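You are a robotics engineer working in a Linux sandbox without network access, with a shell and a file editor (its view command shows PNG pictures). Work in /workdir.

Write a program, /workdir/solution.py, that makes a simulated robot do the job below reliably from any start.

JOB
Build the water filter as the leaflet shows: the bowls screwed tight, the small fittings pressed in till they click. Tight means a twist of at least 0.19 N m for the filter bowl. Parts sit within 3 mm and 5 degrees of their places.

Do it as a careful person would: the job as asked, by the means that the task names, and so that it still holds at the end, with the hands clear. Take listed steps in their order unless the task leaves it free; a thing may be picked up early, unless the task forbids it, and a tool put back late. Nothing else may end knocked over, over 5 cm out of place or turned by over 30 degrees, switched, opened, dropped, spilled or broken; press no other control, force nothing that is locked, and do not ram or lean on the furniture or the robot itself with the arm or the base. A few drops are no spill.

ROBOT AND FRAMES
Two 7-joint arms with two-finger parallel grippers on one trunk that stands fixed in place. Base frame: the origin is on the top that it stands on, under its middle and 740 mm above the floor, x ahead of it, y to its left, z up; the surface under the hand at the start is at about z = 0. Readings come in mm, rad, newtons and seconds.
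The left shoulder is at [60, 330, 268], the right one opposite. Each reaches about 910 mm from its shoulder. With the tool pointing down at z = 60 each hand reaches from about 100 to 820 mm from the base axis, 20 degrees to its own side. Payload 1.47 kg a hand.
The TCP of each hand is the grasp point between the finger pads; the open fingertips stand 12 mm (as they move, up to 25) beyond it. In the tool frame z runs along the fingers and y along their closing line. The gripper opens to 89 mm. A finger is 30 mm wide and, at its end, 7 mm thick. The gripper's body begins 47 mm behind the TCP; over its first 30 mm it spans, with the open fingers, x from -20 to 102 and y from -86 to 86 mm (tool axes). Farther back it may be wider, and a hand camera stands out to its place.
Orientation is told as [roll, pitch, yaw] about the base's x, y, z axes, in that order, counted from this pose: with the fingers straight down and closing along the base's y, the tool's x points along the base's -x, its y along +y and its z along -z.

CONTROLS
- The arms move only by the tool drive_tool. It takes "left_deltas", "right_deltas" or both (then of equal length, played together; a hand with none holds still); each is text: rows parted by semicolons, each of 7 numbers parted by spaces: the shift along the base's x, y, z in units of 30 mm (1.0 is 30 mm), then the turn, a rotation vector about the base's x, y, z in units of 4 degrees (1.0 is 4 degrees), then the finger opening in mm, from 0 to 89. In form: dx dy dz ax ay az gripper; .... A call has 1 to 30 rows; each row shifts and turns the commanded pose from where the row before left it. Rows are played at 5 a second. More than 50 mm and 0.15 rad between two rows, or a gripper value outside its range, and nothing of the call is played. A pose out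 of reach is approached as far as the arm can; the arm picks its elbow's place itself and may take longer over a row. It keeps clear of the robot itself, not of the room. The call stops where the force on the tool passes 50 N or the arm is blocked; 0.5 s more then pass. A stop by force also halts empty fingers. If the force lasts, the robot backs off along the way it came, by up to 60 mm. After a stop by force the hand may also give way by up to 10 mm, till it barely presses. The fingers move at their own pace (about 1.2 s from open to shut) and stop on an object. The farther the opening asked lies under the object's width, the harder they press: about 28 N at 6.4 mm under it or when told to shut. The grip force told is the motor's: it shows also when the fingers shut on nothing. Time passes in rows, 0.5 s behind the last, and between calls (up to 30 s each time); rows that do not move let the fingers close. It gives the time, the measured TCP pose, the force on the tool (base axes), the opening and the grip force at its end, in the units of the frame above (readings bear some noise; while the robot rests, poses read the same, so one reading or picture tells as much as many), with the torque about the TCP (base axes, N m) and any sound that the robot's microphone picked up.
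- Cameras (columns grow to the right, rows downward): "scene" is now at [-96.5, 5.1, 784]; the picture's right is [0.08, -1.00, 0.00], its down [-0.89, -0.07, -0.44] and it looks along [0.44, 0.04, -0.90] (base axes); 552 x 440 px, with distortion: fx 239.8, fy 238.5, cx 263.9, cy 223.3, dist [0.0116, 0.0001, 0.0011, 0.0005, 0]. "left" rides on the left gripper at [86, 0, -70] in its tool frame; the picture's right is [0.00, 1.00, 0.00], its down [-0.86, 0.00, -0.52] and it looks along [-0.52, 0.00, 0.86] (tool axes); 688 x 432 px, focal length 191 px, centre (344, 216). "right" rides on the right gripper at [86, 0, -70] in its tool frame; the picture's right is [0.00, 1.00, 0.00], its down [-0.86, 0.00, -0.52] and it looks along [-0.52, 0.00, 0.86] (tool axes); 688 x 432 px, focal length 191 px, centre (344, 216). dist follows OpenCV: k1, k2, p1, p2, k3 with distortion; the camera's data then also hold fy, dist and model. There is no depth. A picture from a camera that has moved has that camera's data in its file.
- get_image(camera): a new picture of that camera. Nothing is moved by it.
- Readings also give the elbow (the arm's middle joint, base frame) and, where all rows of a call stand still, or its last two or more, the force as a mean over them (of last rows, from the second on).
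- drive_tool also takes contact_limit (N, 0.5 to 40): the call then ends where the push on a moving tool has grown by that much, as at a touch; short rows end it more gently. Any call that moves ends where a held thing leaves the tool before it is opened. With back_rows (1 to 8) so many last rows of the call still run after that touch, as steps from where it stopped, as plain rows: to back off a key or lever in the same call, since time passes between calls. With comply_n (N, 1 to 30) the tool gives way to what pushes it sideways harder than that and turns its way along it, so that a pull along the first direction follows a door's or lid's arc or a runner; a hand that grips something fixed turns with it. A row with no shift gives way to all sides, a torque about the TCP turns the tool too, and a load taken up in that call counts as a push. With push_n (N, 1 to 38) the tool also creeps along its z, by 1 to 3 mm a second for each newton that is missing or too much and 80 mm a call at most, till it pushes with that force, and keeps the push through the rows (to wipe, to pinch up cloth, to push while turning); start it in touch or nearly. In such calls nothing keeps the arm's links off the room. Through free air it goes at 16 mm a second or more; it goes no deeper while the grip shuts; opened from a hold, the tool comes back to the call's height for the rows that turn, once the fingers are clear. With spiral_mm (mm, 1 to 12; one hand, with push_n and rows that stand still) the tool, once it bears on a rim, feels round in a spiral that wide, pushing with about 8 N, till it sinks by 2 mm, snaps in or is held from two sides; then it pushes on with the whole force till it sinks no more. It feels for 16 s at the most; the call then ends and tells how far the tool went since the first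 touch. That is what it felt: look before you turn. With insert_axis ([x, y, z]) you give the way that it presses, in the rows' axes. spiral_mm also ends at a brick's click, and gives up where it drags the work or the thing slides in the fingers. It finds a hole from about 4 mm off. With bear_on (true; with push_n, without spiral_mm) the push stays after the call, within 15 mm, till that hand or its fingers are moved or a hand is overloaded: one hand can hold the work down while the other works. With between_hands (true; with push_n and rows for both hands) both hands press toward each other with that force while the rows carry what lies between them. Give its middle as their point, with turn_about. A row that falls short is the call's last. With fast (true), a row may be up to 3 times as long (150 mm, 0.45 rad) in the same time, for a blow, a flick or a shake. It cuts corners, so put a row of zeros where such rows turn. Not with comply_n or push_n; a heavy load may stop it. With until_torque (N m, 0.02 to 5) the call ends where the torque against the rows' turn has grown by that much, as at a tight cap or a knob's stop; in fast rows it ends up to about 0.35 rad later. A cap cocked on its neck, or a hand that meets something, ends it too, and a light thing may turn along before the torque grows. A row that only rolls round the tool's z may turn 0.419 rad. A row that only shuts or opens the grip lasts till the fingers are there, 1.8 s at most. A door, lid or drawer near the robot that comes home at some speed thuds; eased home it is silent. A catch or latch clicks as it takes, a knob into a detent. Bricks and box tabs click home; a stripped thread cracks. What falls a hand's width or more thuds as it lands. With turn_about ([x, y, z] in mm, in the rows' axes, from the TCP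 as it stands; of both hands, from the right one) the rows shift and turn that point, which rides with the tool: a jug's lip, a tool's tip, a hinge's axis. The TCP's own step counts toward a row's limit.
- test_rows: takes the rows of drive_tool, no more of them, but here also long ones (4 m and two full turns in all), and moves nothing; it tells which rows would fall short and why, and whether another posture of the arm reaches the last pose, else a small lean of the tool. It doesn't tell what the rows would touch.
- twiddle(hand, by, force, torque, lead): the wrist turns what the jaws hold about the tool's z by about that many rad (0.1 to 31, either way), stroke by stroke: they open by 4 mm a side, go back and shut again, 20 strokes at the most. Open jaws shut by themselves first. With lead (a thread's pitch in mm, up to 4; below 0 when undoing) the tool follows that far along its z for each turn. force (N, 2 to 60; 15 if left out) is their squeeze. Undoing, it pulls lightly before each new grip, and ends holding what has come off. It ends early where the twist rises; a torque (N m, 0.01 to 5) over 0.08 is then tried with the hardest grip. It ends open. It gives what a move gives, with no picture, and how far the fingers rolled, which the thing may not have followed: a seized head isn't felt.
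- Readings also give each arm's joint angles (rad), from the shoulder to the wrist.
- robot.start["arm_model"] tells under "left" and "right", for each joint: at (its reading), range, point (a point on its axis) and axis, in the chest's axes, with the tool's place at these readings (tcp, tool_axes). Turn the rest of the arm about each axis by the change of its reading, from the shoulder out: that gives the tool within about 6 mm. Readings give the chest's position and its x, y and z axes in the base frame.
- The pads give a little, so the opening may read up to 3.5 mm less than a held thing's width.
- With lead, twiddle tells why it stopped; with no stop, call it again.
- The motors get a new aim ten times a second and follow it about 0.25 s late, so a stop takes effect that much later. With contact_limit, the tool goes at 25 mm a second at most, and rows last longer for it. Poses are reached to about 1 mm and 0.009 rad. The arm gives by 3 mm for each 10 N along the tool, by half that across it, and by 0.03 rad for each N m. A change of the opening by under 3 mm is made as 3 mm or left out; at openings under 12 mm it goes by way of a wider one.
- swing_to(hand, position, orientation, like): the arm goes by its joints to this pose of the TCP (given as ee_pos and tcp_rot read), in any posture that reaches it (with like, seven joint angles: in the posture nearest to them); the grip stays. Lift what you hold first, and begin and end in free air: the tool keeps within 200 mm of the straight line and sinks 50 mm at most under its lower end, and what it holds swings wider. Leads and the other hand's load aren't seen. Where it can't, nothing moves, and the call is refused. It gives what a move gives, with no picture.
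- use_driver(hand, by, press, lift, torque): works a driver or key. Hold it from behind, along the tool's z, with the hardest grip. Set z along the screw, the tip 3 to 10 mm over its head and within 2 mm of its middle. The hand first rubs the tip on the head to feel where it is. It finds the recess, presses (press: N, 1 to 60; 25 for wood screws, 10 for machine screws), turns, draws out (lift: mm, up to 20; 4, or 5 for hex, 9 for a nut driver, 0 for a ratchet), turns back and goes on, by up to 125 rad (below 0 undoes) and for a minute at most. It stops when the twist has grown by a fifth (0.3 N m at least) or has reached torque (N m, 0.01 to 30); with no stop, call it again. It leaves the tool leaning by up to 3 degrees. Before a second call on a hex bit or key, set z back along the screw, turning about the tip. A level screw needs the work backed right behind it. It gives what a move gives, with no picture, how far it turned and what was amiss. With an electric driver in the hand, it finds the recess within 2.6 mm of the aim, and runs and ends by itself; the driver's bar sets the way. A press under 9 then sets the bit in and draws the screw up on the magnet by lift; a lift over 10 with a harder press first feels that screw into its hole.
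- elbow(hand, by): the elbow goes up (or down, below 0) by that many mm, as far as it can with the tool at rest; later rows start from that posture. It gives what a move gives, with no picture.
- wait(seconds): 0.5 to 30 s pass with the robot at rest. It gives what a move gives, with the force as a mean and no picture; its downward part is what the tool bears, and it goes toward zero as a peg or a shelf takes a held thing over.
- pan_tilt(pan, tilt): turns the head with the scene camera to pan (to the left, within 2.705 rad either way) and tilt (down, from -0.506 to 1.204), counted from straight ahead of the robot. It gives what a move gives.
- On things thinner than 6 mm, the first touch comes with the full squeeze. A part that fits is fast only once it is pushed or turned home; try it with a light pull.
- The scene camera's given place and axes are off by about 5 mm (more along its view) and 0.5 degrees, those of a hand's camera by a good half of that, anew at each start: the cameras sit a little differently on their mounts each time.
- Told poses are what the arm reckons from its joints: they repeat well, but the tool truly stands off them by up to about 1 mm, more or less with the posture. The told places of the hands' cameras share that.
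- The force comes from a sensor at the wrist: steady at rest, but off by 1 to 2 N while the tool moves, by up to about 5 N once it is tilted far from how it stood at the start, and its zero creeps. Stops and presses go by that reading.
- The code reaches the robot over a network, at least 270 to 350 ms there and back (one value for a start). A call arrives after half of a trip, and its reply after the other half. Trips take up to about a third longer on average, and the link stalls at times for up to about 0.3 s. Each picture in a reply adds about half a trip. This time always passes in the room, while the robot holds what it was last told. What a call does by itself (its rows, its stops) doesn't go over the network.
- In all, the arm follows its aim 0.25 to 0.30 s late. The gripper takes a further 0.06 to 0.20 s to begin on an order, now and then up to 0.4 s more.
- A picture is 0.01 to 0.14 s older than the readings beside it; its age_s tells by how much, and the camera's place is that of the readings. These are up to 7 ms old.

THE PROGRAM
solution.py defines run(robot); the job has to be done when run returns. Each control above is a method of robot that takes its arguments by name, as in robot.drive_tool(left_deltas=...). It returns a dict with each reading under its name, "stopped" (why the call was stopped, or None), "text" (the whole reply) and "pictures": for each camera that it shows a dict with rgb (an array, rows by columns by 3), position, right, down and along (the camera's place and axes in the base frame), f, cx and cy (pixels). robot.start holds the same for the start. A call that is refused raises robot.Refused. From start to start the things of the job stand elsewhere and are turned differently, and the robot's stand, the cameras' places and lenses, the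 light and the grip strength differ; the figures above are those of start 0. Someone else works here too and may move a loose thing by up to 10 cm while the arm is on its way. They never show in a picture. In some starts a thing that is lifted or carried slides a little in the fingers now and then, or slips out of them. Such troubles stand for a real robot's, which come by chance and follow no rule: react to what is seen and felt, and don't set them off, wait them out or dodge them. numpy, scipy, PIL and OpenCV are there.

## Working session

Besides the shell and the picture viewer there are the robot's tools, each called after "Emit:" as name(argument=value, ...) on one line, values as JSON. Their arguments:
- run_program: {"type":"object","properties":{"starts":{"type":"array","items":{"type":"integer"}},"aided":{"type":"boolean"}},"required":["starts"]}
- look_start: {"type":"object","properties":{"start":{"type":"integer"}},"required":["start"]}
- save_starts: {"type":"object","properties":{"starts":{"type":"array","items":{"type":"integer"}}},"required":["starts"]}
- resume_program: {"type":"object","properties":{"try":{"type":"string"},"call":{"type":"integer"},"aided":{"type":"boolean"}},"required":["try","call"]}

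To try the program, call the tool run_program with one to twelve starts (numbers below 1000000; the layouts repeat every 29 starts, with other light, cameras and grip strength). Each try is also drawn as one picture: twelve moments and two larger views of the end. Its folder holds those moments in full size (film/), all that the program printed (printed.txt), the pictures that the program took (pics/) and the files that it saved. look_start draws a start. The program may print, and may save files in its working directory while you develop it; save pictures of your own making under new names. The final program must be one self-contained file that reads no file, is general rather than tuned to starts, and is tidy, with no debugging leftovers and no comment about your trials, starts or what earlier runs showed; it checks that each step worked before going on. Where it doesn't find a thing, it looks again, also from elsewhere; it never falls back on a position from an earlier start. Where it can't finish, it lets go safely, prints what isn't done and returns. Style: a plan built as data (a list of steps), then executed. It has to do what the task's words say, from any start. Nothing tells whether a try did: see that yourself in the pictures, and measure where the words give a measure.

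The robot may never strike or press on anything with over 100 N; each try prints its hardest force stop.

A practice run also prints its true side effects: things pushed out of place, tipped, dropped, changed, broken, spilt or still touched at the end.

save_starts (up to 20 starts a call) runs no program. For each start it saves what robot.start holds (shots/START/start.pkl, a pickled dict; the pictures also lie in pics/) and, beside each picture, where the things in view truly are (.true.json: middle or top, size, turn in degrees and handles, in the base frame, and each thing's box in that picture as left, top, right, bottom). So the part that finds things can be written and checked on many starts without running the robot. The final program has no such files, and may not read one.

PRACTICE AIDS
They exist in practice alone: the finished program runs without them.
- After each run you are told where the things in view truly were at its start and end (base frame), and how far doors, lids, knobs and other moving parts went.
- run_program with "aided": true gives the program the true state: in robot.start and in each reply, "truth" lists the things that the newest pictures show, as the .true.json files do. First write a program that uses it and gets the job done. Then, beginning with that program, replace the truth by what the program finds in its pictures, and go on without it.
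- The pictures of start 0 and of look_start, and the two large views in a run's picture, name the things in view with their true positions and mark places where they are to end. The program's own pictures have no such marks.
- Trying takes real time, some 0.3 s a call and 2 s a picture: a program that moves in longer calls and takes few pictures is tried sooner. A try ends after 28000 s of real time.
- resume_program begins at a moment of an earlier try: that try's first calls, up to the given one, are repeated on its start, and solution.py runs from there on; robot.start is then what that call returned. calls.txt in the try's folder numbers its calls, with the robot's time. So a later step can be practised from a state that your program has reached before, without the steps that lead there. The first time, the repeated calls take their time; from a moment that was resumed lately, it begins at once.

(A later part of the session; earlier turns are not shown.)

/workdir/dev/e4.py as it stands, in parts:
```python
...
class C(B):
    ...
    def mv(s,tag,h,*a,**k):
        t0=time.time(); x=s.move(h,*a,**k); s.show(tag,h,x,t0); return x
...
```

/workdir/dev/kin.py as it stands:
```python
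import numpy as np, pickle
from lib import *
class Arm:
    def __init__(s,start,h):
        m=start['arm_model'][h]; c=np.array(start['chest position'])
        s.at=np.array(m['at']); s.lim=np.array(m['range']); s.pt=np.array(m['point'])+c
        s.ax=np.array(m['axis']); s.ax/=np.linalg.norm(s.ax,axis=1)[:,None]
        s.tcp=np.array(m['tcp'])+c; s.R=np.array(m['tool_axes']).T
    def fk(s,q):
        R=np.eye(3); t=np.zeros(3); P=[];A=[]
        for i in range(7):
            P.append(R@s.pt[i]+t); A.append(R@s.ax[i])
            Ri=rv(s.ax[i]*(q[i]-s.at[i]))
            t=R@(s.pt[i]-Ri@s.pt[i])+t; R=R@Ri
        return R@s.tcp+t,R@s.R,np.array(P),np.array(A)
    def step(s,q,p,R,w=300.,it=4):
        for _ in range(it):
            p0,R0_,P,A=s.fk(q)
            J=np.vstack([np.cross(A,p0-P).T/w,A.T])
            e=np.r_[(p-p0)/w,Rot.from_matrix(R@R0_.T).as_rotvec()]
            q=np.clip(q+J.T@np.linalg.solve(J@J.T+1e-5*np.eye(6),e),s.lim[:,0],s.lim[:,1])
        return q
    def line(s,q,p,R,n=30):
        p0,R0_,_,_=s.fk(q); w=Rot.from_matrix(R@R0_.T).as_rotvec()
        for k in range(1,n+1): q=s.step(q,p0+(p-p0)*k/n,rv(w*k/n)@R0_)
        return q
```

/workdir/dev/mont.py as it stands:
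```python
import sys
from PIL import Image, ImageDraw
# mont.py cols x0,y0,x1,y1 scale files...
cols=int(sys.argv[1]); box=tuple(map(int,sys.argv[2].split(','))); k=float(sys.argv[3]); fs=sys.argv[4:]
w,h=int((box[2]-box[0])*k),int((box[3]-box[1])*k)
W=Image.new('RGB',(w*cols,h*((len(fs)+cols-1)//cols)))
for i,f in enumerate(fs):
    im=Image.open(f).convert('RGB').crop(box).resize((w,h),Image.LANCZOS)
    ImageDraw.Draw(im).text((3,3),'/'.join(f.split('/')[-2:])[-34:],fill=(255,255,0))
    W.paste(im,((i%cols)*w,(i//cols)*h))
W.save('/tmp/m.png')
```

```bash
cd /workdir/runs/007_start15; sed -n 53,66p printed.txt | sed "s/('filter bowl', \[3[^)]*),\?//g; s/real [0-9.]*//" | cut -c1-260; python3 ../../dev/mont.py 2 0,0,688,432 0.9 tight.png held_k.png
```

```text
turn t 159.6  [247.4, 122.4, 140.2] [  -0.57   -0.69 -149.03] F [-0.1, -0.1, 0.3] M [0.03, 0.11, -0.12] gap 56.9 28.1 ['stopped in row 4 (right hand): the torque grew by the amount asked; the commanded pose is now the measured one']
[3.06, -0.901, -1.616, 2.023, -0.949, 1.257, 1.281]
   TRUTH 2.1 [ ('filter bowl', [246.0, 122.0, 89.0], -67.0, 0), ]
fine t 161.4  [247.5, 122.4, 140.2] [  -0.63   -0.69 -152.58] F [0.3, -0.1, 0.0] M [0.02, 0.04, 0.16] gap 56.9 27.5 []
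fine t 162.6  [247.5, 122.3, 140.1] [  -0.57   -0.69 -156.42] F [0.6, -0.1, 0.5] M [0.07, 0.02, 0.24] gap 56.9 27.5 []
fine t 164.0  [247.5, 122.2, 140.1] [  -0.63   -0.69 -160.43] F [0.7, -0.7, 0.4] M [0.02, 0.04, 0.28] gap 56.9 27.8 []
fine t 165.2  [247.5, 122.1, 140.1] [  -0.57   -0.63 -164.38] F [0.5, -0.5, 0.1] M [0.08, 0.02, 0.31] gap 56.9 27.8 []
fine t 166.5  [247.5, 122.1, 140.1] [  -0.63   -0.57 -168.51] F [0.7, -0.3, 0.1] M [0.03, 0.05, 0.33] gap 56.9 27.9 []
fine t 167.8  [247.5, 122.0, 140.0] [  -0.63   -0.63 -171.89] F [0.9, -0.8, 0.4] M [0.05, 0.0, 0.64] gap 56.9 27.9 []
   TRUTH 2.2 [ ('filter bowl', [246.0, 122.0, 89.0], -90.0, 0),  ('filter base', [246.0, 34.0, 39.0], -90.0, 0)]
open t 169.8  [247.5, 122.0, 140.0] [  -0.57   -0.57 -172.92] F [0.0, -0.2, 0.0] M [0.02, 0.0, 0.01] gap 69.8 0.1 []
up t 171.3  [246.0, 122.1, 230.2] [  -0.69   -0.57 -172.92] F [-0.3, -0.5, -0.2] M [0.05, -0.03, -0.01] gap 69.8 0.1 []
   TRUTH 1.3 [ ('filter bowl', [246.0, 122.0, 89.0], -90.0, 0),  ('filter base', [246.0, 34.0, 39.0], -90.0, 0)]
swing dq 3.15 dt 5.9 err 0.00 t 177.2  [348.2, 124.3, 199.8] [0.29 0.17 0.11] F [-0.2, -0.2, 0.1] M [0.01, -0.03, 0.01] gap 69.8 0.1 []
```

View /tmp/m.png

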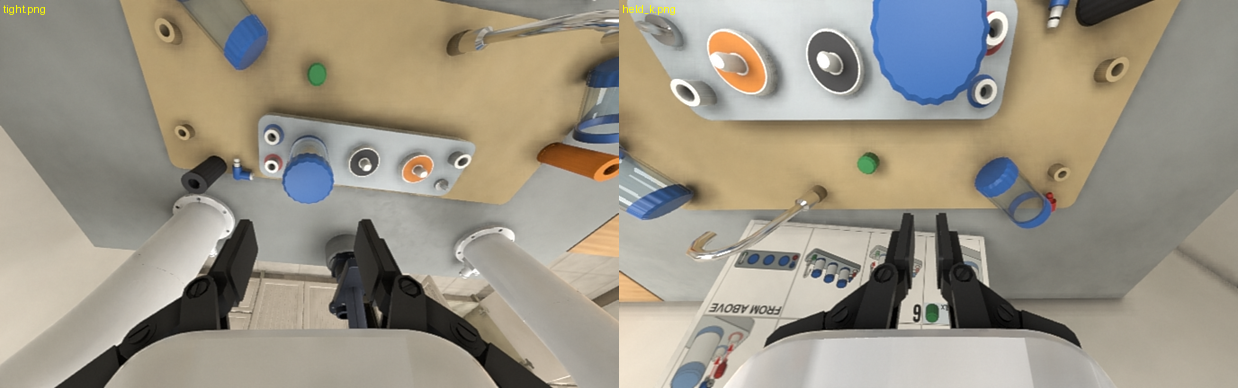

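```bash
cd /workdir
cat > solution.py <<'E'
import time, os
def run(robot):
    t0=time.time()
    robot.wait(seconds=15)
    t1=time.time()
    robot.get_image(camera='left')
    t2=time.time()
    robot.test_rows(left_deltas='1 0 0 0 0 0 89')
    print('start %.1f wait %.1f pic %.1f test %.1f'%(t0%1000,t1-t0,t2-t1,time.time()-t2), os.cpu_count())
E
```

```text
(no output)
```

Emit:
run_program(starts=[0,0,0,0,0,0], aided=true)

```text
start 0: the program ran to its end; ended at 17 s after 3 calls; force stops 0; side effects: none; picture: runs/008_start0/film.png
truly, at the start (base frame, mm): white cartridge middle [126.0, -136.0, 17.0], turned -93.0 degrees; black cartridge middle [423.0, 385.0, 44.0], turned -19.0 degrees; orange cartridge middle [97.0, -211.0, 18.0], turned 145.0 degrees; filter bowl middle [339.0, 279.0, 36.0], turned 94.0 degrees; filter bowl middle [358.0, -55.0, 57.0], turned -90.0 degrees; filter bowl middle [497.0, -126.0, 29.0], turned 26.0 degrees; filter spout middle [403.0, 23.0, 76.0], turned 0.0 degrees; inlet elbow middle [269.0, 379.0, 16.0], turned 19.0 degrees; flush stopper middle [458.0, 449.0, 9.0], turned 102.0 degrees; flow knob middle [359.0, 95.0, 19.0], turned 31.0 degrees; water filter leaflet middle [592.0, 144.0, 133.0], turned -92.0 degrees; beige work board middle [308.0, 135.0, 12.0], turned -90.0 degrees; filter base middle [246.0, 135.0, 39.0], turned -90.0 degrees
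truly, at the end (base frame, mm): white cartridge middle [126.0, -136.0, 17.0], turned -93.0 degrees; black cartridge middle [423.0, 385.0, 44.0], turned -19.0 degrees; orange cartridge middle [97.0, -211.0, 18.0], turned 145.0 degrees; filter bowl middle [339.0, 279.0, 36.0], turned 94.0 degrees; filter bowl middle [358.0, -55.0, 57.0], turned -90.0 degrees; filter bowl middle [497.0, -126.0, 29.0], turned 26.0 degrees; filter spout middle [403.0, 23.0, 76.0], turned 0.0 degrees; inlet elbow middle [269.0, 379.0, 16.0], turned 19.0 degrees; flush stopper middle [458.0, 449.0, 9.0], turned 102.0 degrees; flow knob middle [359.0, 95.0, 19.0], turned 31.0 degrees; water filter leaflet middle [592.0, 144.0, 133.0], turned -92.0 degrees; beige work board middle [308.0, 135.0, 12.0], turned -90.0 degrees; filter base middle [246.0, 135.0, 39.0], turned -90.0 degrees
start 9.8 wait 11.2 pic 1.6 test 0.5 2
```

Emit:
run_program(starts=[1,2,3,4], aided=true)

```text
start 1: the program ran to its end; ended at 17 s after 3 calls; force stops 0; side effects: none; picture: runs/009_start1/film.png
truly, at the start (base frame, mm): white cartridge middle [250.0, -222.0, 44.0], turned -140.0 degrees; black cartridge middle [220.0, 240.0, 44.0], turned -48.0 degrees; orange cartridge middle [170.0, -350.0, 17.0], turned 170.0 degrees; filter bowl middle [403.0, 224.0, 36.0], turned -132.0 degrees; filter bowl middle [358.0, -155.0, 57.0], turned -90.0 degrees; filter bowl middle [306.0, -293.0, 36.0], turned -90.0 degrees; filter spout middle [403.0, -77.0, 76.0], turned 0.0 degrees; inlet elbow middle [323.0, 296.0, 16.0], turned 146.0 degrees; flush stopper middle [308.0, 364.0, 17.0], turned -166.0 degrees; flow knob middle [350.0, -22.0, 19.0], turned 144.0 degrees; filter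 base middle [246.0, 35.0, 39.0], turned -90.0 degrees; beige work board middle [308.0, 35.0, 12.0], turned -90.0 degrees; water filter leaflet middle [567.0, 134.0, 133.0], turned -88.0 degrees
truly, at the end (base frame, mm): white cartridge middle [250.0, -222.0, 44.0], turned -140.0 degrees; black cartridge middle [220.0, 240.0, 44.0], turned -48.0 degrees; orange cartridge middle [170.0, -350.0, 17.0], turned 170.0 degrees; filter bowl middle [403.0, 224.0, 36.0], turned -132.0 degrees; filter bowl middle [358.0, -155.0, 57.0], turned -90.0 degrees; filter bowl middle [306.0, -293.0, 36.0], turned -90.0 degrees; filter spout middle [403.0, -77.0, 76.0], turned 0.0 degrees; inlet elbow middle [323.0, 296.0, 16.0], turned 146.0 degrees; flush stopper middle [308.0, 364.0, 17.0], turned -166.0 degrees; flow knob middle [350.0, -22.0, 19.0], turned 144.0 degrees; filter base middle [246.0, 35.0, 39.0], turned -90.0 degrees; beige work board middle [308.0, 35.0, 12.0], turned -90.0 degrees; water filter leaflet middle [567.0, 134.0, 133.0], turned -88.0 degrees
start 59.2 wait 9.8 pic 1.7 test 0.5 2

start 2: the program ran to its end; ended at 17 s after 3 calls; force stops 0; side effects: none; picture: runs/009_start2/film.png
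truly, at the start (base frame, mm): white cartridge middle [243.0, -175.0, 44.0], turned -37.0 degrees; black cartridge middle [191.0, 240.0, 44.0], turned -34.0 degrees; orange cartridge middle [139.0, -230.0, 18.0], turned -93.0 degrees; filter bowl middle [399.0, 215.0, 36.0], turned 1.0 degrees; filter bowl middle [382.0, 105.0, 36.0], turned 25.0 degrees; filter bowl middle [286.0, -260.0, 36.0], turned -28.0 degrees; filter spout middle [403.0, -77.0, 76.0], turned 0.0 degrees; inlet elbow middle [435.0, 281.0, 16.0], turned 21.0 degrees; flush stopper middle [217.0, 470.0, 10.0], turned -97.0 degrees; flow knob middle [414.0, 13.0, 19.0], turned -99.0 degrees; water filter leaflet middle [581.0, 105.0, 133.0], turned -90.0 degrees; filter base middle [246.0, 35.0, 39.0], turned -90.0 degrees; beige work board middle [308.0, 35.0, 12.0], turned -90.0 degrees
truly, at the end (base frame, mm): white cartridge middle [243.0, -175.0, 44.0], turned -37.0 degrees; black cartridge middle [191.0, 240.0, 44.0], turned -34.0 degrees; orange cartridge middle [139.0, -230.0, 18.0], turned -93.0 degrees; filter bowl middle [399.0, 215.0, 36.0], turned 1.0 degrees; filter bowl middle [382.0, 105.0, 36.0], turned 25.0 degrees; filter bowl middle [286.0, -260.0, 36.0], turned -28.0 degrees; filter spout middle [403.0, -77.0, 76.0], turned 0.0 degrees; inlet elbow middle [435.0, 281.0, 16.0], turned 21.0 degrees; flush stopper middle [217.0, 470.0, 10.0], turned -97.0 degrees; flow knob middle [414.0, 13.0, 19.0], turned -99.0 degrees; water filter leaflet middle [581.0, 105.0, 133.0], turned -90.0 degrees; filter base middle [246.0, 35.0, 39.0], turned -90.0 degrees; beige work board middle [308.0, 35.0, 12.0], turned -90.0 degrees
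start 59.5 wait 10.0 pic 1.5 test 0.4 2

start 3: the program ran to its end; ended at 17 s after 3 calls; force stops 0; side effects: none; picture: runs/009_start3/film.png
truly, at the start (base frame, mm): white cartridge middle [135.0, -147.0, 18.0], turned 96.0 degrees; black cartridge middle [139.0, 410.0, 17.0], turned -107.0 degrees; orange cartridge middle [306.0, -179.0, 44.0], turned 136.0 degrees; filter bowl middle [406.0, 329.0, 36.0], turned -28.0 degrees; filter bowl middle [404.0, -77.0, 36.0], turned 140.0 degrees; filter bowl middle [421.0, -191.0, 37.0], turned -90.0 degrees; filter spout middle [403.0, 23.0, 76.0], turned 0.0 degrees; inlet elbow middle [251.0, 379.0, 16.0], turned 31.0 degrees; flush stopper middle [123.0, 494.0, 10.0], turned 149.0 degrees; flow knob middle [343.0, 53.0, 19.0], turned 90.0 degrees; filter base middle [246.0, 135.0, 39.0], turned -90.0 degrees; beige work board middle [308.0, 135.0, 12.0], turned -90.0 degrees; water filter leaflet middle [595.0, 71.0, 133.0], turned -88.0 degrees
truly, at the end (base frame, mm): white cartridge middle [135.0, -147.0, 18.0], turned 96.0 degrees; black cartridge middle [139.0, 410.0, 17.0], turned -107.0 degrees; orange cartridge middle [306.0, -179.0, 44.0], turned 136.0 degrees; filter bowl middle [406.0, 329.0, 36.0], turned -28.0 degrees; filter bowl middle [404.0, -77.0, 36.0], turned 140.0 degrees; filter bowl middle [421.0, -191.0, 37.0], turned -90.0 degrees; filter spout middle [403.0, 23.0, 76.0], turned 0.0 degrees; inlet elbow middle [251.0, 379.0, 16.0], turned 31.0 degrees; flush stopper middle [123.0, 494.0, 10.0], turned 149.0 degrees; flow knob middle [343.0, 53.0, 19.0], turned 90.0 degrees; filter base middle [246.0, 135.0, 39.0], turned -90.0 degrees; beige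 work board middle [308.0, 135.0, 12.0], turned -90.0 degrees; water filter leaflet middle [595.0, 71.0, 133.0], turned -88.0 degrees
start 59.7 wait 10.1 pic 1.7 test 0.5 2

start 4: the program ran to its end; ended at 17 s after 3 calls; force stops 0; side effects: none; picture: runs/009_start4/film.png
truly, at the start (base frame, mm): white cartridge middle [127.0, -158.0, 17.0], turned -97.0 degrees; black cartridge middle [187.0, 308.0, 44.0], turned 179.0 degrees; orange cartridge middle [226.0, -277.0, 44.0], turned -170.0 degrees; filter bowl middle [354.0, 255.0, 36.0], turned 12.0 degrees; filter bowl middle [346.0, 98.0, 36.0], turned -83.0 degrees; filter bowl middle [344.0, -276.0, 36.0], turned -90.0 degrees; filter spout middle [403.0, -77.0, 76.0], turned 0.0 degrees; inlet elbow middle [451.0, 319.0, 13.0], turned -30.0 degrees; flush stopper middle [340.0, 359.0, 18.0], turned 60.0 degrees; flow knob middle [428.0, 33.0, 19.0], turned 82.0 degrees; water filter leaflet middle [586.0, 17.0, 133.0], turned -86.0 degrees; beige work board middle [308.0, 35.0, 12.0], turned -90.0 degrees; filter base middle [246.0, 35.0, 39.0], turned -90.0 degrees
truly, at the end (base frame, mm): white cartridge middle [127.0, -158.0, 17.0], turned -97.0 degrees; black cartridge middle [187.0, 308.0, 44.0], turned 179.0 degrees; orange cartridge middle [226.0, -277.0, 44.0], turned -170.0 degrees; filter bowl middle [354.0, 255.0, 36.0], turned 12.0 degrees; filter bowl middle [346.0, 98.0, 36.0], turned -83.0 degrees; filter bowl middle [344.0, -276.0, 36.0], turned -90.0 degrees; filter spout middle [403.0, -77.0, 76.0], turned 0.0 degrees; inlet elbow middle [451.0, 319.0, 13.0], turned -30.0 degrees; flush stopper middle [340.0, 359.0, 18.0], turned 60.0 degrees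; flow knob middle [428.0, 33.0, 19.0], turned 82.0 degrees; water filter leaflet middle [586.0, 17.0, 133.0], turned -86.0 degrees; beige work board middle [308.0, 35.0, 12.0], turned -90.0 degrees; filter base middle [246.0, 35.0, 39.0], turned -90.0 degrees
start 59.9 wait 10.1 pic 1.6 test 0.6 2
```

```bash
cat /workdir/runs/0{09,10,11,12}*/printed.txt; ps aux --sort=-%cpu | head -5 | cut -c1-200
```

```text
start 59.2 wait 9.8 pic 1.7 test 0.5 2
start 59.5 wait 10.0 pic 1.5 test 0.4 2
start 59.7 wait 10.1 pic 1.7 test 0.5 2
start 59.9 wait 10.1 pic 1.6 test 0.6 2
USER       PID %CPU %MEM    VSZ   RSS TTY      STAT START   TIME COMMAND
root         1  0.2  0.2  62688 11500 ?        S<Ll 09:24   0:06 /process_api --firecracker-init --addr 0.0.0.0:2024 --max-ws-buffer-size 32768 --block-local-connections --log-vsock-port 5002 --contro
root      1428  0.2  0.0      0     0 ?        I    10:00   0:00 [kdamond.0]
root      1439  0.0  0.0      0     0 ?        I    10:02   0:00 [kworker/1:2-virtio_vsock]cat: '/workdir/runs/010*/printed.txt': No such file or directory
cat: '/workdir/runs/011*/printed.txt': No such file or directory
cat: '/workdir/runs/012*/printed.txt': No such file or directory
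```

```bash
cd /workdir
cat > dev/e7.py <<'E'
import sys; sys.path.insert(0,'/workdir/dev')
from e4 import *
import e4
def best_q(A,p,R,q0):
    rng=np.random.default_rng(0); out=[]
    for k in range(30):
        q=np.array([np.arctan2(p[1]-A.pt[0][1],p[0]-60)*A.ax[0][2],-.3,0,2,0,1.3,rng.uniform(-3,3)])+rng.normal(size=7)*0.4
        q=np.clip(q,A.lim[:,0],A.lim[:,1])
        for _ in range(10):
            qn=A.step(q,p,R,it=1); d=qn-q; q=q+d*min(1,0.5/abs(d).max())
        q=A.step(q,p,R,it=6); f=A.fk(q)
        if np.linalg.norm(f[0]-p)<1 and Rot.from_matrix(f[1]@R.T).magnitude()<.01:
            m=np.minimum(q-A.lim[:,0],A.lim[:,1]-q).min()
            out.append((-min(m,.6)*3+0.03*np.abs(q-q0).sum()+.3*abs(q[2]),tuple(q)))
    return np.array(min(out)[1])
e4.best_q=best_q
class D(C):
    def __init__(s,r):
        C.__init__(s,r); s.cmd={h:C.pose(s,h) for h in('left','right')}
    def sync(s,h): s.cmd[h]=C.pose(s,h)
    def pose(s,h): return s.cmd[h]
    def meas(s,h): return C.pose(s,h)
    def move(s,h,p=None,R=None,**k):
        x=C.move(s,h,p,R,**k); p0,R0_=s.cmd[h]
        s.cmd[h]=(p0 if p is None else np.array(p,float),R0_ if R is None else R)
        if x['stopped'] or 'push_n' in k: s.sync(h)
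        return x
    def swing(s,h,p,R): C.swing(s,h,p,R); s.cmd[h]=(np.array(p,float),R)
    def still(s,tag,h,n=2,**k):
        x=C.still(s,tag,h,n,**k); s.sync(h); return x
    def show(s,tag,h,x,t0=None):
        extra=[l[:150] for l in x['text'].split('\n') if not any(l.startswith(k) for k in('time','left_','right_','chest','head','left joints','right joints','stopped in'))]
        print(tag,x['time'],x[h+'_ee_pos'],np.degrees(x[h+'_tcp_rot']).round(1),'F',x[h+'_ft_force'],'M',x[h+'_moment'],x[h+'_finger_gap'],extra or '',flush=True)
    def where(s,name):
        return [np.array(t['centre']) for t in s.r.get_image(camera='scene')['truth'] if name in t['name']][0]
    def truth(s,*names,cam='scene'):
        x=s.r.get_image(camera=cam)
        print('   T',[(t['name'][-6:],t['centre'],t['yaw'],t['tilt']) for t in x['truth'] if any(n in t['name'] for n in names)],flush=True)
    def ramp(s,h,name,maxd=22):
        p=s.pose(h)[0].copy()
        for k in range(maxd):
            p[2]-=1; x=s.mv('r%.0f'%p[2],h,p)
            if x[h+'_ft_force'][2]>33: break
        s.truth(name,'base',cam=h)
E
cat > dev/e8.py <<'E'
import sys; sys.path.insert(0,'/workdir/dev')
from e7 import *
def run(robot):
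    s=int(os.getcwd().split('start')[-1]); b=D(robot)
    base=[np.array(t['centre']) for t in robot.start['truth'] if 'base' in t['name']][0]*[1,1,0]
    if s==22:
        h='right'; b.swing('left',[250,560,330],Rd(0,0,0))
        b.swing(h,[308,260,170],Rd(0,0,-90)); b.pic(h,'a'); print(b.where('elbow'))
        b.mv('d',h,[308,260,54],g=52); b.mv('c',h,g=25); b.mv('u',h,[308,260,120]); b.pic(h,'b')
        t=base+[12,142,100]; b.mv('o',h,t+[0,0,20]); b.mv('o',h,t); b.pic(h,'c'); b.truth('elbow',cam=h)
        b.ramp(h,'elbow'); name='elbow'
    if s==13:
        h='left'; b.swing('right',[250,-500,330],Rd(0,0,0))
        k=b.where('knob'); b.swing('left',[250,560,330],Rd(0,0,0)); h='right'
        R=Rd(0,0,180)
        b.swing(h,k+[0,0,170],R); k=b.where('knob'); b.mv('o',h,k+[0,0,170]); b.pic(h,'a')
        b.mv('d',h,k+[0,0,19],g=42); b.mv('c',h,g=15); b.mv('u',h,k+[0,0,170]); b.pic(h,'b')
        t=base+[-22,-142,92]; b.swing(h,t+[0,0,90],Rd(0,0,90)); b.mv('o',h,t); b.pic(h,'c'); b.truth('knob',cam=h)
        b.ramp(h,'knob'); name='knob'
    if s==27:
        h='left'; b.swing('right',[250,-500,330],Rd(0,0,0)); R=Rd(0,0,-90)
        p=np.array([403,36,140.]); b.swing(h,p+[0,0,100],R); b.pic(h,'a'); print(b.where('spout'))
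        b.mv('d',h,p,g=40); b.mv('c',h,g=0); b.truth('spout',cam=h); b.mv('u',h,p+[0,0,100]); b.pic(h,'b'); b.truth('spout',cam=h)
        t=base+[22-14,-142,200]; b.swing(h,t+[0,0,50],Rd(0,0,180)); b.mv('o',h,t); b.pic(h,'c'); b.truth('spout',cam=h)
        b.swing('right',[246,-150,130],Rot.from_euler('x',35,degrees=True).as_matrix()@Rd(0,0,90)); b.pic('right','side')
        b.still('spiral',h,2,push_n=8,spiral_mm=6); b.truth('spout',cam=h); b.pic('right','side2')
        b.ramp(h,'spout'); name='spout'
    p,R=b.pose(h); m=b.meas(h)[0]
    b.mv('relax',h,m); b.pic(h,'d')
    for k in range(4):
        b.mv('pull',h,m+[0,0,1.5*(k+1)])
        if b.last[h+'_ft_force'][2]<-6: break
    b.truth(name,'base',cam=h); b.mv('relax',h,m)
    b.mv('twist',h,R=rv([0,0,.08])@R); b.truth(name,'base',cam=h); b.mv('twist',h,R=R)
    b.mv('open',h,g=50); b.mv('up',h,m+[0,0,80]); b.truth(name,'base',cam=h); b.pic(h,'e')
E
cp dev/e8.py solution.py
```

```text
(no output)
```

Emit:
run_program(starts=[22,13,27], aided=true)

```text
start 22: the program ran to its end; ended at 55 s after 48 calls; force stops 0; side effects: none; picture: runs/010_start22/film.png
truly, at the start (base frame, mm): white cartridge middle [75.0, -98.0, 17.0], turned 0.0 degrees; black cartridge middle [274.0, 214.0, 44.0], turned -5.0 degrees; orange cartridge middle [240.0, -337.0, 44.0], turned 173.0 degrees; filter bowl middle [346.0, 138.0, 36.0], turned 145.0 degrees; filter bowl middle [307.0, 55.0, 36.0], turned -94.0 degrees; filter bowl middle [176.0, -301.0, 36.0], turned -90.0 degrees; filter spout middle [353.0, -127.0, 76.0], turned 0.0 degrees; inlet elbow middle [308.0, 260.0, 30.0], turned -90.0 degrees; flush stopper middle [322.0, 376.0, 10.0], turned 91.0 degrees; flow knob middle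 [291.0, -134.0, 19.0], turned -118.0 degrees; water filter leaflet middle [532.0, 35.0, 133.0], turned -83.0 degrees; beige work board middle [258.0, -15.0, 12.0], turned -90.0 degrees; filter base middle [196.0, -15.0, 39.0], turned -90.0 degrees
truly, at the end (base frame, mm): white cartridge middle [75.0, -98.0, 17.0], turned 0.0 degrees; black cartridge middle [196.0, 237.0, 26.0], turned 121.0 degrees; orange cartridge middle [240.0, -337.0, 44.0], turned 173.0 degrees; filter bowl middle [346.0, 138.0, 37.0], turned -121.0 degrees; filter bowl middle [307.0, 55.0, 37.0], turned 173.0 degrees; filter bowl middle [176.0, -300.0, 36.0], turned -90.0 degrees; filter spout middle [352.0, -131.0, 75.0], turned 0.0 degrees; inlet elbow middle [208.0, 127.0, 62.0], turned -91.0 degrees; flush stopper middle [322.0, 376.0, 10.0], turned 91.0 degrees; flow knob middle [291.0, -134.0, 19.0], turned -118.0 degrees; filter base middle [196.0, -15.0, 39.0], turned -90.0 degrees; beige work board middle [258.0, -15.0, 12.0], turned -90.0 degrees; water filter leaflet middle [532.0, 35.0, 133.0], turned -83.0 degrees
208.0, 126.7, 90.7] [  0.1  -0.1 -90. ] F [-0.2, 0.1, 0.0] M [-0.01, -0.04, 0.0] 35.5 
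r89 31.5 [208.1, 126.9, 89.1] [  0.1  -0.1 -90. ] F [-0.1, 0.1, 0.0] M [-0.01, -0.01, 0.0] 35.5 
r88 32.6 [208.0, 126.8, 88.0] [  0.1  -0.1 -90. ] F [-0.2, -0.1, 0.0] M [-0.01, -0.02, 0.0] 35.5 
r87 33.6 [208.1, 126.9, 87.5] [  0.1  -0.1 -90. ] F [-0.4, 0.0, 0.6] M [-0.03, -0.05, -0.01] 35.5 
r86 34.6 [208.1, 126.9, 87.4] [  0.1  -0.1 -90. ] F [-0.6, -0.8, 2.7] M [-0.05, -0.04, -0.01] 35.5 
r85 35.7 [208.1, 127.0, 87.4] [  0.1  -0.2 -90.1] F [-1.0, -1.8, 4.6] M [-0.09, -0.05, -0.03] 35.5 
r84 36.7 [208.1, 127.0, 87.3] [  0.2  -0.2 -90.1] F [-1.4, -2.7, 6.6] M [-0.15, -0.05, -0.04] 35.5 
r83 37.7 [208.0, 127.1, 87.3] [  0.2  -0.2 -90.1] F [-1.9, -3.9, 8.8] M [-0.16, -0.07, -0.05] 35.5 
r82 38.8 [208.0, 127.1, 87.3] [  0.2  -0.2 -90.2] F [-2.3, -5.0, 11.0] M [-0.2, -0.08, -0.06] 35.5 
r81 39.8 [208.0, 127.2, 87.2] [  0.2  -0.2 -90.2] F [-2.6, -6.1, 13.1] M [-0.22, -0.07, -0.07] 35.5 
r80 40.8 [208.0, 127.2, 87.2] [  0.3  -0.2 -90.2] F [-3.2, -7.3, 15.1] M [-0.25, -0.11, -0.08] 35.5 
r79 41.8 [207.9, 127.3, 87.1] [  0.3  -0.2 -90.2] F [-3.5, -8.5, 17.2] M [-0.26, -0.11, -0.1] 35.5 
r78 42.9 [208.0, 127.1, 86.0] [  0.2  -0.2 -90.2] F [-3.8, -10.0, 18.4] M [-0.19, -0.04, -0.1] 35.5 ['heard: snap']
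   T [(' elbow', [208.0, 127.0, 62.0], -90.0, 0), ('r base', [196.0, -15.0, 39.0], -90.0, 0)]
relax 44.4 [208.0, 127.0, 86.0] [  0.3  -0.1 -90. ] F [-0.3, 0.2, 0.7] M [-0.04, -0.16, 0.04] 35.5 
pull 45.9 [208.0, 127.0, 86.0] [  0.2  -0.1 -90. ] F [0.0, 1.2, -2.3] M [0.0, -0.11, 0.02] 35.5 
pull 46.9 [208.0, 127.0, 86.0] [  0.2  -0.1 -90. ] F [0.6, 3.2, -7.1] M [0.03, -0.12, 0.01] 35.5 
   T [(' elbow', [208.0, 127.0, 62.0], -90.0, 0), ('r base', [196.0, -15.0, 39.0], -90.0, 0)]
relax 48.4 [208.0, 127.0, 86.0] [  0.2  -0.1 -90. ] F [-0.6, -0.4, -0.6] M [-0.05, -0.09, -0.01] 35.5 
twist 49.4 [208.2, 126.9, 86.0] [  0.   -0.1 -85.3] F [0.0, -0.6, 0.0] M [-0.06, 0.02, -0.01] 35.5 ['heard: pop']
   T [(' elbow', [208.0, 127.0, 62.0], -86.0, 0), ('r base', [196.0, -15.0, 39.0], -90.0, 0)]
twist 50.8 [208.0, 127.2, 86.0] [  0.1  -0.1 -89.9] F [-0.2, 0.2, -0.2] M [-0.03, -0.03, 0.0] 35.5 
open 52.3 [208.0, 127.1, 85.9] [  0.1  -0.1 -89.9] F [-0.1, 0.2, 0.0] M [-0.03, -0.02, 0.0] 50.0 ['heard: snap']
up 53.7 [207.2, 126.9, 166.0] [  0.1  -0.1 -89.9] F [-0.2, 0.2, -0.3] M [-0.04, -0.02, -0.01] 50.0 
   T [(' elbow', [208.0, 127.0, 62.0], -91.0, 0), ('r base', [196.0, -15.0, 39.0], -90.0, 0)]

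start 13: the program ran to its end; ended at 67 s after 51 calls; force stops 0; side effects: none; picture: runs/010_start13/film.png
truly, at the start (base frame, mm): white cartridge middle [129.0, 109.0, 17.0], turned 172.0 degrees; black cartridge middle [185.0, 349.0, 44.0], turned 0.0 degrees; orange cartridge middle [240.0, -228.0, 44.0], turned -146.0 degrees; filter bowl middle [362.0, 246.0, 36.0], turned 44.0 degrees; filter bowl middle [390.0, 103.0, 36.0], turned -76.0 degrees; filter bowl middle [407.0, -220.0, 36.0], turned 0.0 degrees; filter spout middle [403.0, -27.0, 76.0], turned 0.0 degrees; inlet elbow middle [452.0, 329.0, 11.0], turned 0.0 degrees; flush stopper middle [307.0, 382.0, 18.0], turned 95.0 degrees; flow knob middle [273.0, 294.0, 19.0], turned 166.0 degrees; water filter leaflet middle [556.0, 69.0, 133.0], turned -91.0 degrees; filter base middle [246.0, 85.0, 39.0], turned -90.0 degrees; beige work board middle [308.0, 85.0, 12.0], turned -90.0 degrees
truly, at the end (base frame, mm): white cartridge middle [129.0, 109.0, 17.0], turned 172.0 degrees; black cartridge middle [185.0, 349.0, 44.0], turned 0.0 degrees; orange cartridge middle [240.0, -228.0, 44.0], turned -146.0 degrees; filter bowl middle [362.0, 246.0, 36.0], turned 44.0 degrees; filter bowl middle [390.0, 103.0, 36.0], turned -76.0 degrees; filter bowl middle [407.0, -220.0, 36.0], turned 0.0 degrees; filter spout middle [402.0, -31.0, 75.0], turned 0.0 degrees; inlet elbow middle [452.0, 329.0, 11.0], turned 0.0 degrees; flush stopper middle [307.0, 382.0, 18.0], turned 95.0 degrees; flow knob middle [223.0, -55.0, 57.0], turned 77.0 degrees; filter base middle [246.0, 85.0, 39.0], turned -90.0 degrees; beige work board middle [308.0, 85.0, 12.0], turned -90.0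 degrees; water filter leaflet middle [556.0, 69.0, 133.0], turned -91.0 degrees
-0.3 90.1] F [-3.0, 2.4, 3.4] M [0.11, 0.11, 0.0] 26.0 
r83 41.5 [222.8, -55.3, 84.8] [ 0.2 -0.3 90.2] F [-5.1, 2.4, 4.9] M [0.11, 0.16, 0.0] 26.0 
r82 42.5 [222.7, -55.2, 84.3] [ 0.2 -0.4 90.3] F [-6.7, 3.1, 7.0] M [0.11, 0.17, -0.01] 26.0 
r81 43.5 [222.9, -55.5, 82.0] [ 0.1 -0.4 90.2] F [-4.8, 4.5, 2.7] M [0.17, 0.15, 0.0] 26.0 
r80 44.5 [222.8, -55.5, 80.6] [ 0.1 -0.2 90.2] F [-4.4, 2.8, 2.2] M [0.17, 0.04, 0.0] 26.0 
r79 45.6 [222.8, -55.6, 80.5] [ 0.1 -0.4 90.2] F [-5.2, 4.5, 2.6] M [0.2, 0.09, 0.0] 26.0 
r78 46.6 [222.8, -55.6, 79.5] [ 0.1 -0.4 90.2] F [-5.0, 4.4, 2.6] M [0.17, 0.13, 0.0] 26.0 
r77 47.6 [222.8, -55.7, 77.7] [ 0.1 -0.2 90.2] F [-4.4, 2.6, 2.1] M [0.14, 0.07, 0.0] 26.0 
r76 48.6 [222.9, -55.7, 77.7] [ 0.1 -0.2 90.2] F [-4.6, 1.9, 3.8] M [0.13, 0.08, 0.0] 26.0 
r75 49.6 [222.9, -55.7, 77.6] [ 0.1 -0.3 90.2] F [-6.1, 3.0, 5.5] M [0.16, 0.08, 0.0] 26.0 
r74 50.7 [223.0, -55.6, 77.5] [ 0.1 -0.1 90.2] F [-6.1, -0.1, 9.0] M [0.06, 0.1, 0.01] 26.0 
r73 51.7 [223.0, -55.6, 77.5] [ 0.1 -0.3 90.2] F [-7.4, 0.8, 10.8] M [0.1, 0.12, 0.0] 26.0 
r72 52.8 [223.1, -55.6, 77.5] [ 0.1 -0.3 90.2] F [-8.0, -0.3, 13.5] M [0.09, 0.14, 0.01] 26.0 
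r71 53.8 [223.2, -55.6, 77.4] [ 0.1 -0.3 90.2] F [-8.7, -1.2, 16.1] M [0.05, 0.15, 0.01] 26.0 
r70 54.9 [222.8, -55.4, 76.5] [ 0.1 -0.2 90.2] F [-9.5, -1.1, 17.0] M [0.03, 0.21, -0.02] 26.0 ['heard: snap']
   T [('w knob', [223.0, -55.0, 57.0], 76.0, 0), ('r base', [246.0, 85.0, 39.0], -90.0, 0)]
relax 56.3 [222.7, -55.4, 76.5] [ 0.  -0.2 90.1] F [-0.5, 0.6, 1.3] M [0.12, 0.05, 0.0] 26.0 
pull 57.8 [222.7, -55.4, 76.6] [-0.1 -0.1 90. ] F [1.3, 2.0, -5.1] M [0.12, -0.05, -0.03] 26.0 
pull 58.9 [222.5, -55.4, 76.6] [-0.1 -0.1 90. ] F [1.4, 3.0, -7.5] M [0.14, -0.06, -0.04] 26.0 
   T [('w knob', [223.0, -55.0, 57.0], 76.0, 0), ('r base', [246.0, 85.0, 39.0], -90.0, 0)]
relax 60.3 [222.4, -55.4, 76.6] [ 0.  -0.1 90.1] F [-0.5, -0.6, 0.6] M [0.05, 0.01, -0.02] 26.0 
twist 61.3 [222.5, -55.4, 76.6] [ 0.  -0.1 94.6] F [-0.1, -0.5, 0.5] M [0.06, -0.02, -0.01] 26.0 
   T [('w knob', [223.0, -55.0, 57.0], 81.0, 0), ('r base', [246.0, 85.0, 39.0], -90.0, 0)]
twist 62.8 [222.4, -55.4, 76.6] [ 0.  -0.1 90. ] F [0.2, 0.2, 0.5] M [0.0, 0.02, 0.02] 26.0 
open 64.3 [222.5, -55.4, 76.6] [ 0.  -0.1 90. ] F [0.0, 0.1, 0.4] M [-0.01, 0.01, 0.0] 49.9 
up 65.7 [222.8, -55.4, 156.8] [-0.1 -0.2 90. ] F [0.1, 0.2, 0.6] M [-0.02, 0.01, -0.01] 49.9 
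   T [('w knob', [223.0, -55.0, 57.0], 77.0, 0), ('r base', [246.0, 85.0, 39.0], -90.0, 0)]

start 27: the program crashed; ended at 27 s after 15 calls; force stops 0; side effects: wf spout is still touched; picture: runs/010_start27/film.png
truly, at the start (base frame, mm): white cartridge middle [281.0, -130.0, 44.0], turned 138.0 degrees; black cartridge middle [203.0, 359.0, 44.0], turned -180.0 degrees; orange cartridge middle [130.0, -231.0, 17.0], turned 41.0 degrees; filter bowl middle [358.0, 156.0, 36.0], turned 10.0 degrees; filter bowl middle [358.0, -55.0, 57.0], turned -90.0 degrees; filter bowl middle [419.0, -156.0, 36.0], turned -1.0 degrees; filter spout middle [403.0, 23.0, 76.0], turned 0.0 degrees; inlet elbow middle [440.0, 402.0, 12.0], turned 33.0 degrees; flush stopper middle [292.0, 415.0, 18.0], turned -2.0 degrees; flow knob middle [423.0, 208.0, 19.0], turned 164.0 degrees; water filter leaflet middle [553.0, 116.0, 133.0], turned -90.0 degrees; beige work board middle [308.0, 135.0, 12.0], turned -90.0 degrees; filter base middle [246.0, 135.0, 39.0], turned -90.0 degrees
truly, at the end (base frame, mm): white cartridge middle [281.0, -130.0, 44.0], turned 138.0 degrees; black cartridge middle [203.0, 359.0, 44.0], turned -180.0 degrees; orange cartridge middle [130.0, -231.0, 17.0], turned 41.0 degrees; filter bowl middle [358.0, 156.0, 36.0], turned 10.0 degrees; filter bowl middle [358.0, -55.0, 57.0], turned -90.0 degrees; filter bowl middle [419.0, -156.0, 36.0], turned -1.0 degrees; filter spout middle [241.0, -7.0, 136.0], turned -90.0 degrees; inlet elbow middle [440.0, 402.0, 12.0], turned 33.0 degrees; flush stopper middle [292.0, 415.0, 18.0], turned -2.0 degrees; flow knob middle [423.0, 208.0, 19.0], turned 164.0 degrees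; filter base middle [246.0, 135.0, 39.0], turned -90.0 degrees; beige work board middle [308.0, 135.0, 12.0], turned -90.0 degrees; water filter leaflet middle [553.0, 116.0, 133.0], turned -90.0 degrees
swing dq 5.02 dt 6.8 err 0.01 6.8 [249.6, -500.1, 329.9] [-0.1  0.1  0.1] F [-0.1, 0.2, 0.0] M [-0.03, 0.0, 0.01] 88.8 
swing dq 4.72 dt 6.5 err 0.08 13.3 [403.1, 35.7, 240.1] [  0.1   0.  -90.2] F [-0.2, 0.1, 0.4] M [-0.02, -0.02, 0.0] 88.8 
[403.  23.  76.]
d 16.5 [403.0, 36.0, 139.9] [  0.   -0.2 -90. ] F [-0.3, -0.1, 0.2] M [0.02, -0.04, 0.0] 40.1 
c 18.4 [403.1, 36.0, 140.0] [  0.1  -0.2 -90. ] F [-0.3, -0.2, 0.2] M [0.02, -0.04, 0.0] 10.1 
   T [(' spout', [403.0, 23.0, 76.0], 0.0, 4)]
u 20.4 [402.7, 36.2, 240.4] [  0.   -0.2 -90. ] F [-0.1, -0.3, -0.2] M [0.04, -0.01, 0.0] 10.1 
   T [(' spout', [403.0, 22.0, 176.0], 0.0, 4)]
swing dq 1.22 dt 3.8 err 0.06 24.2 [253.5, -7.0, 249.7] [  0.    0.2 179.8] F [-0.2, -0.2, -0.4] M [0.03, -0.02, 0.0] 10.1 
o 25.5 [254.1, -7.1, 200.2] [  0.    0.2 179.9] F [0.0, -0.3, -0.3] M [0.05, 0.01, 0.01] 10.1 
   T [(' spout', [241.0, -7.0, 136.0], -90.0, 5)]
Traceback (most recent call last):
  File "solution.py", line 25, in run
    b.swing('right',[246,-150,130],Rot.from_euler('x',35,degrees=True).as_matrix()@Rd(0,0,90)); b.pic('right','side')
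    ~~~~~~~^^^^^^^^^^^^^^^^^^^^^^^^^^^^^^^^^^^^^^^^^^^^^^^^^^^^^^^^^^^^^^^^^^^^^^^^^^^^^^^^^^^
  File "/workdir/dev/e7.py", line 28, in swing
    def swing(s,h,p,R): C.swing(s,h,p,R); s.cmd[h]=(np.array(p,float),R)
                        ~~~~~~~^^^^^^^^^
  File "/workdir/dev/e4.py", line 24, in swing
    x=s.upd(s.r.swing_to(hand=h,position=list(map(float,p)),orientation=R2rpy(R).tolist(),like=q.tolist()))
            ~~~~~~~~~~~~^^^^^^^^^^^^^^^^^^^^^^^^^^^^^^^^^^^^^^^^^^^^^^^^^^^^^^^^^^^^^^^^^^^^^^^^^^^^^^^^^^
Refused: it found no way there; nothing moved
```

```bash
cd /workdir
cd runs; python3 ../dev/mont.py 3 224,130,464,330 2 010_start22/{a,b,c}.png 010_start13/{b,c}.png 010_start27/{a,b,c}.png 010_start22/e.png
```

```text
(no output)
```

View /tmp/m.png

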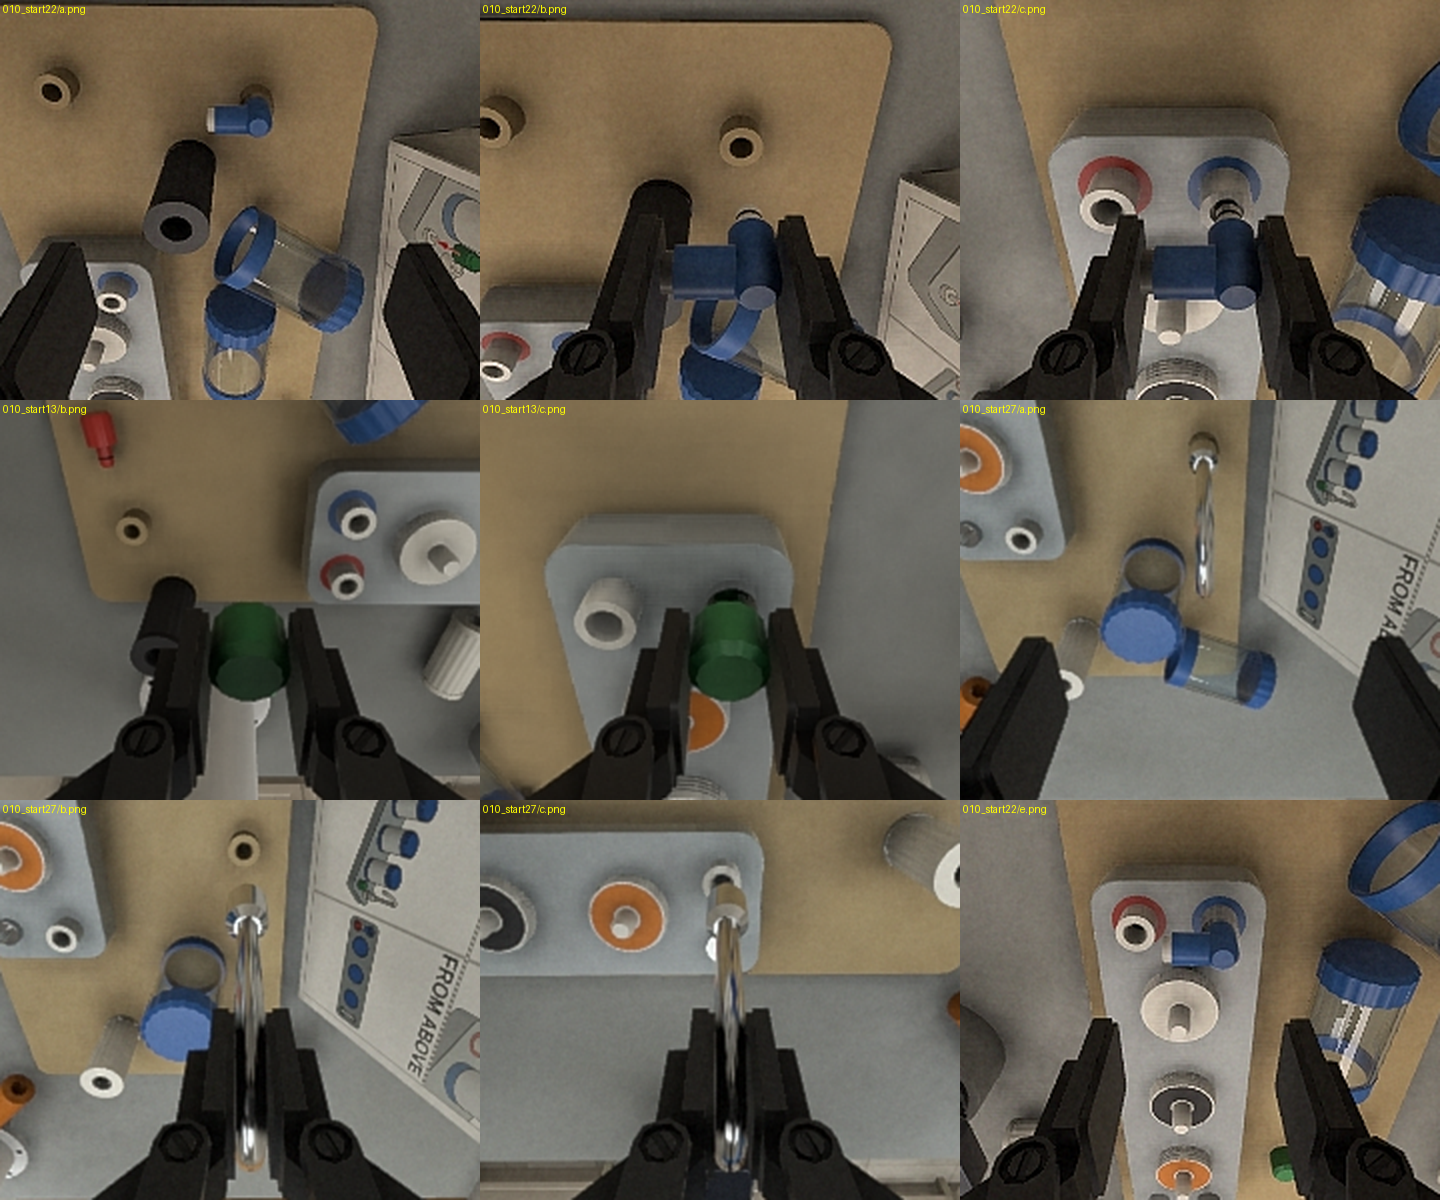

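```bash
cd /workdir/dev; cat > t3.py <<'E'
import numpy as np,pickle,cv2
def ortho(P,z,x0,x1,y0,y1,s):
    X,Y=np.meshgrid(np.arange(x1,x0,-s),np.arange(y1,y0,-s),indexing='ij')
    d=np.stack([X,Y,X*0+z],-1)-P['position']
    u=d@P['right']/(d@P['along']);v=d@P['down']/(d@P['along'])
    if 'dist' in P: k=1+P['dist'][0]*(u*u+v*v);u=u*k;v=v*k
    im=cv2.remap(P['rgb'],(u*P['f']+P['cx']).astype('f4'),(v*P.get('fy',P['f'])+P['cy']).astype('f4'),cv2.INTER_LINEAR)
    for x in range(x0//200*200,x1,200): im[np.clip(int((x1-x)/s),0,len(im)-1),::6]=(255,255,0) if x else (255,0,0)
    for y in range(y0//200*200,y1,200): im[::6,np.clip(int((y1-y)/s),0,im.shape[1]-1)]=(255,255,0) if y else (255,0,0)
    return im
if __name__=='__main__':
    o=[]
    for s in (0,1,9,17):
        P=pickle.load(open(f'../shots/{s}/start.pkl','rb'))['pictures']['scene']
        o.append(ortho(P,0,-250,1000,-800,1100,3))
    cv2.imwrite('/tmp/m.png',np.vstack([np.hstack(o[:2]),np.hstack(o[2:])])[:,:,::-1])
    P=pickle.load(open(f'../shots/0/start.pkl','rb'))['pictures']['scene']
    for u,v in[(52,380),(25,435)]:
        d=P['along']+P['right']*(u-P['cx'])/P['f']+P['down']*(v-P['cy'])/P['f']; print(P['position']+d*(-740-784)/d[2])
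E
python3 t3.py
```

```text
[-374.53020776 1121.95082289 -740.        ]
[-606.40408617 1147.35544832 -740.        ]
```

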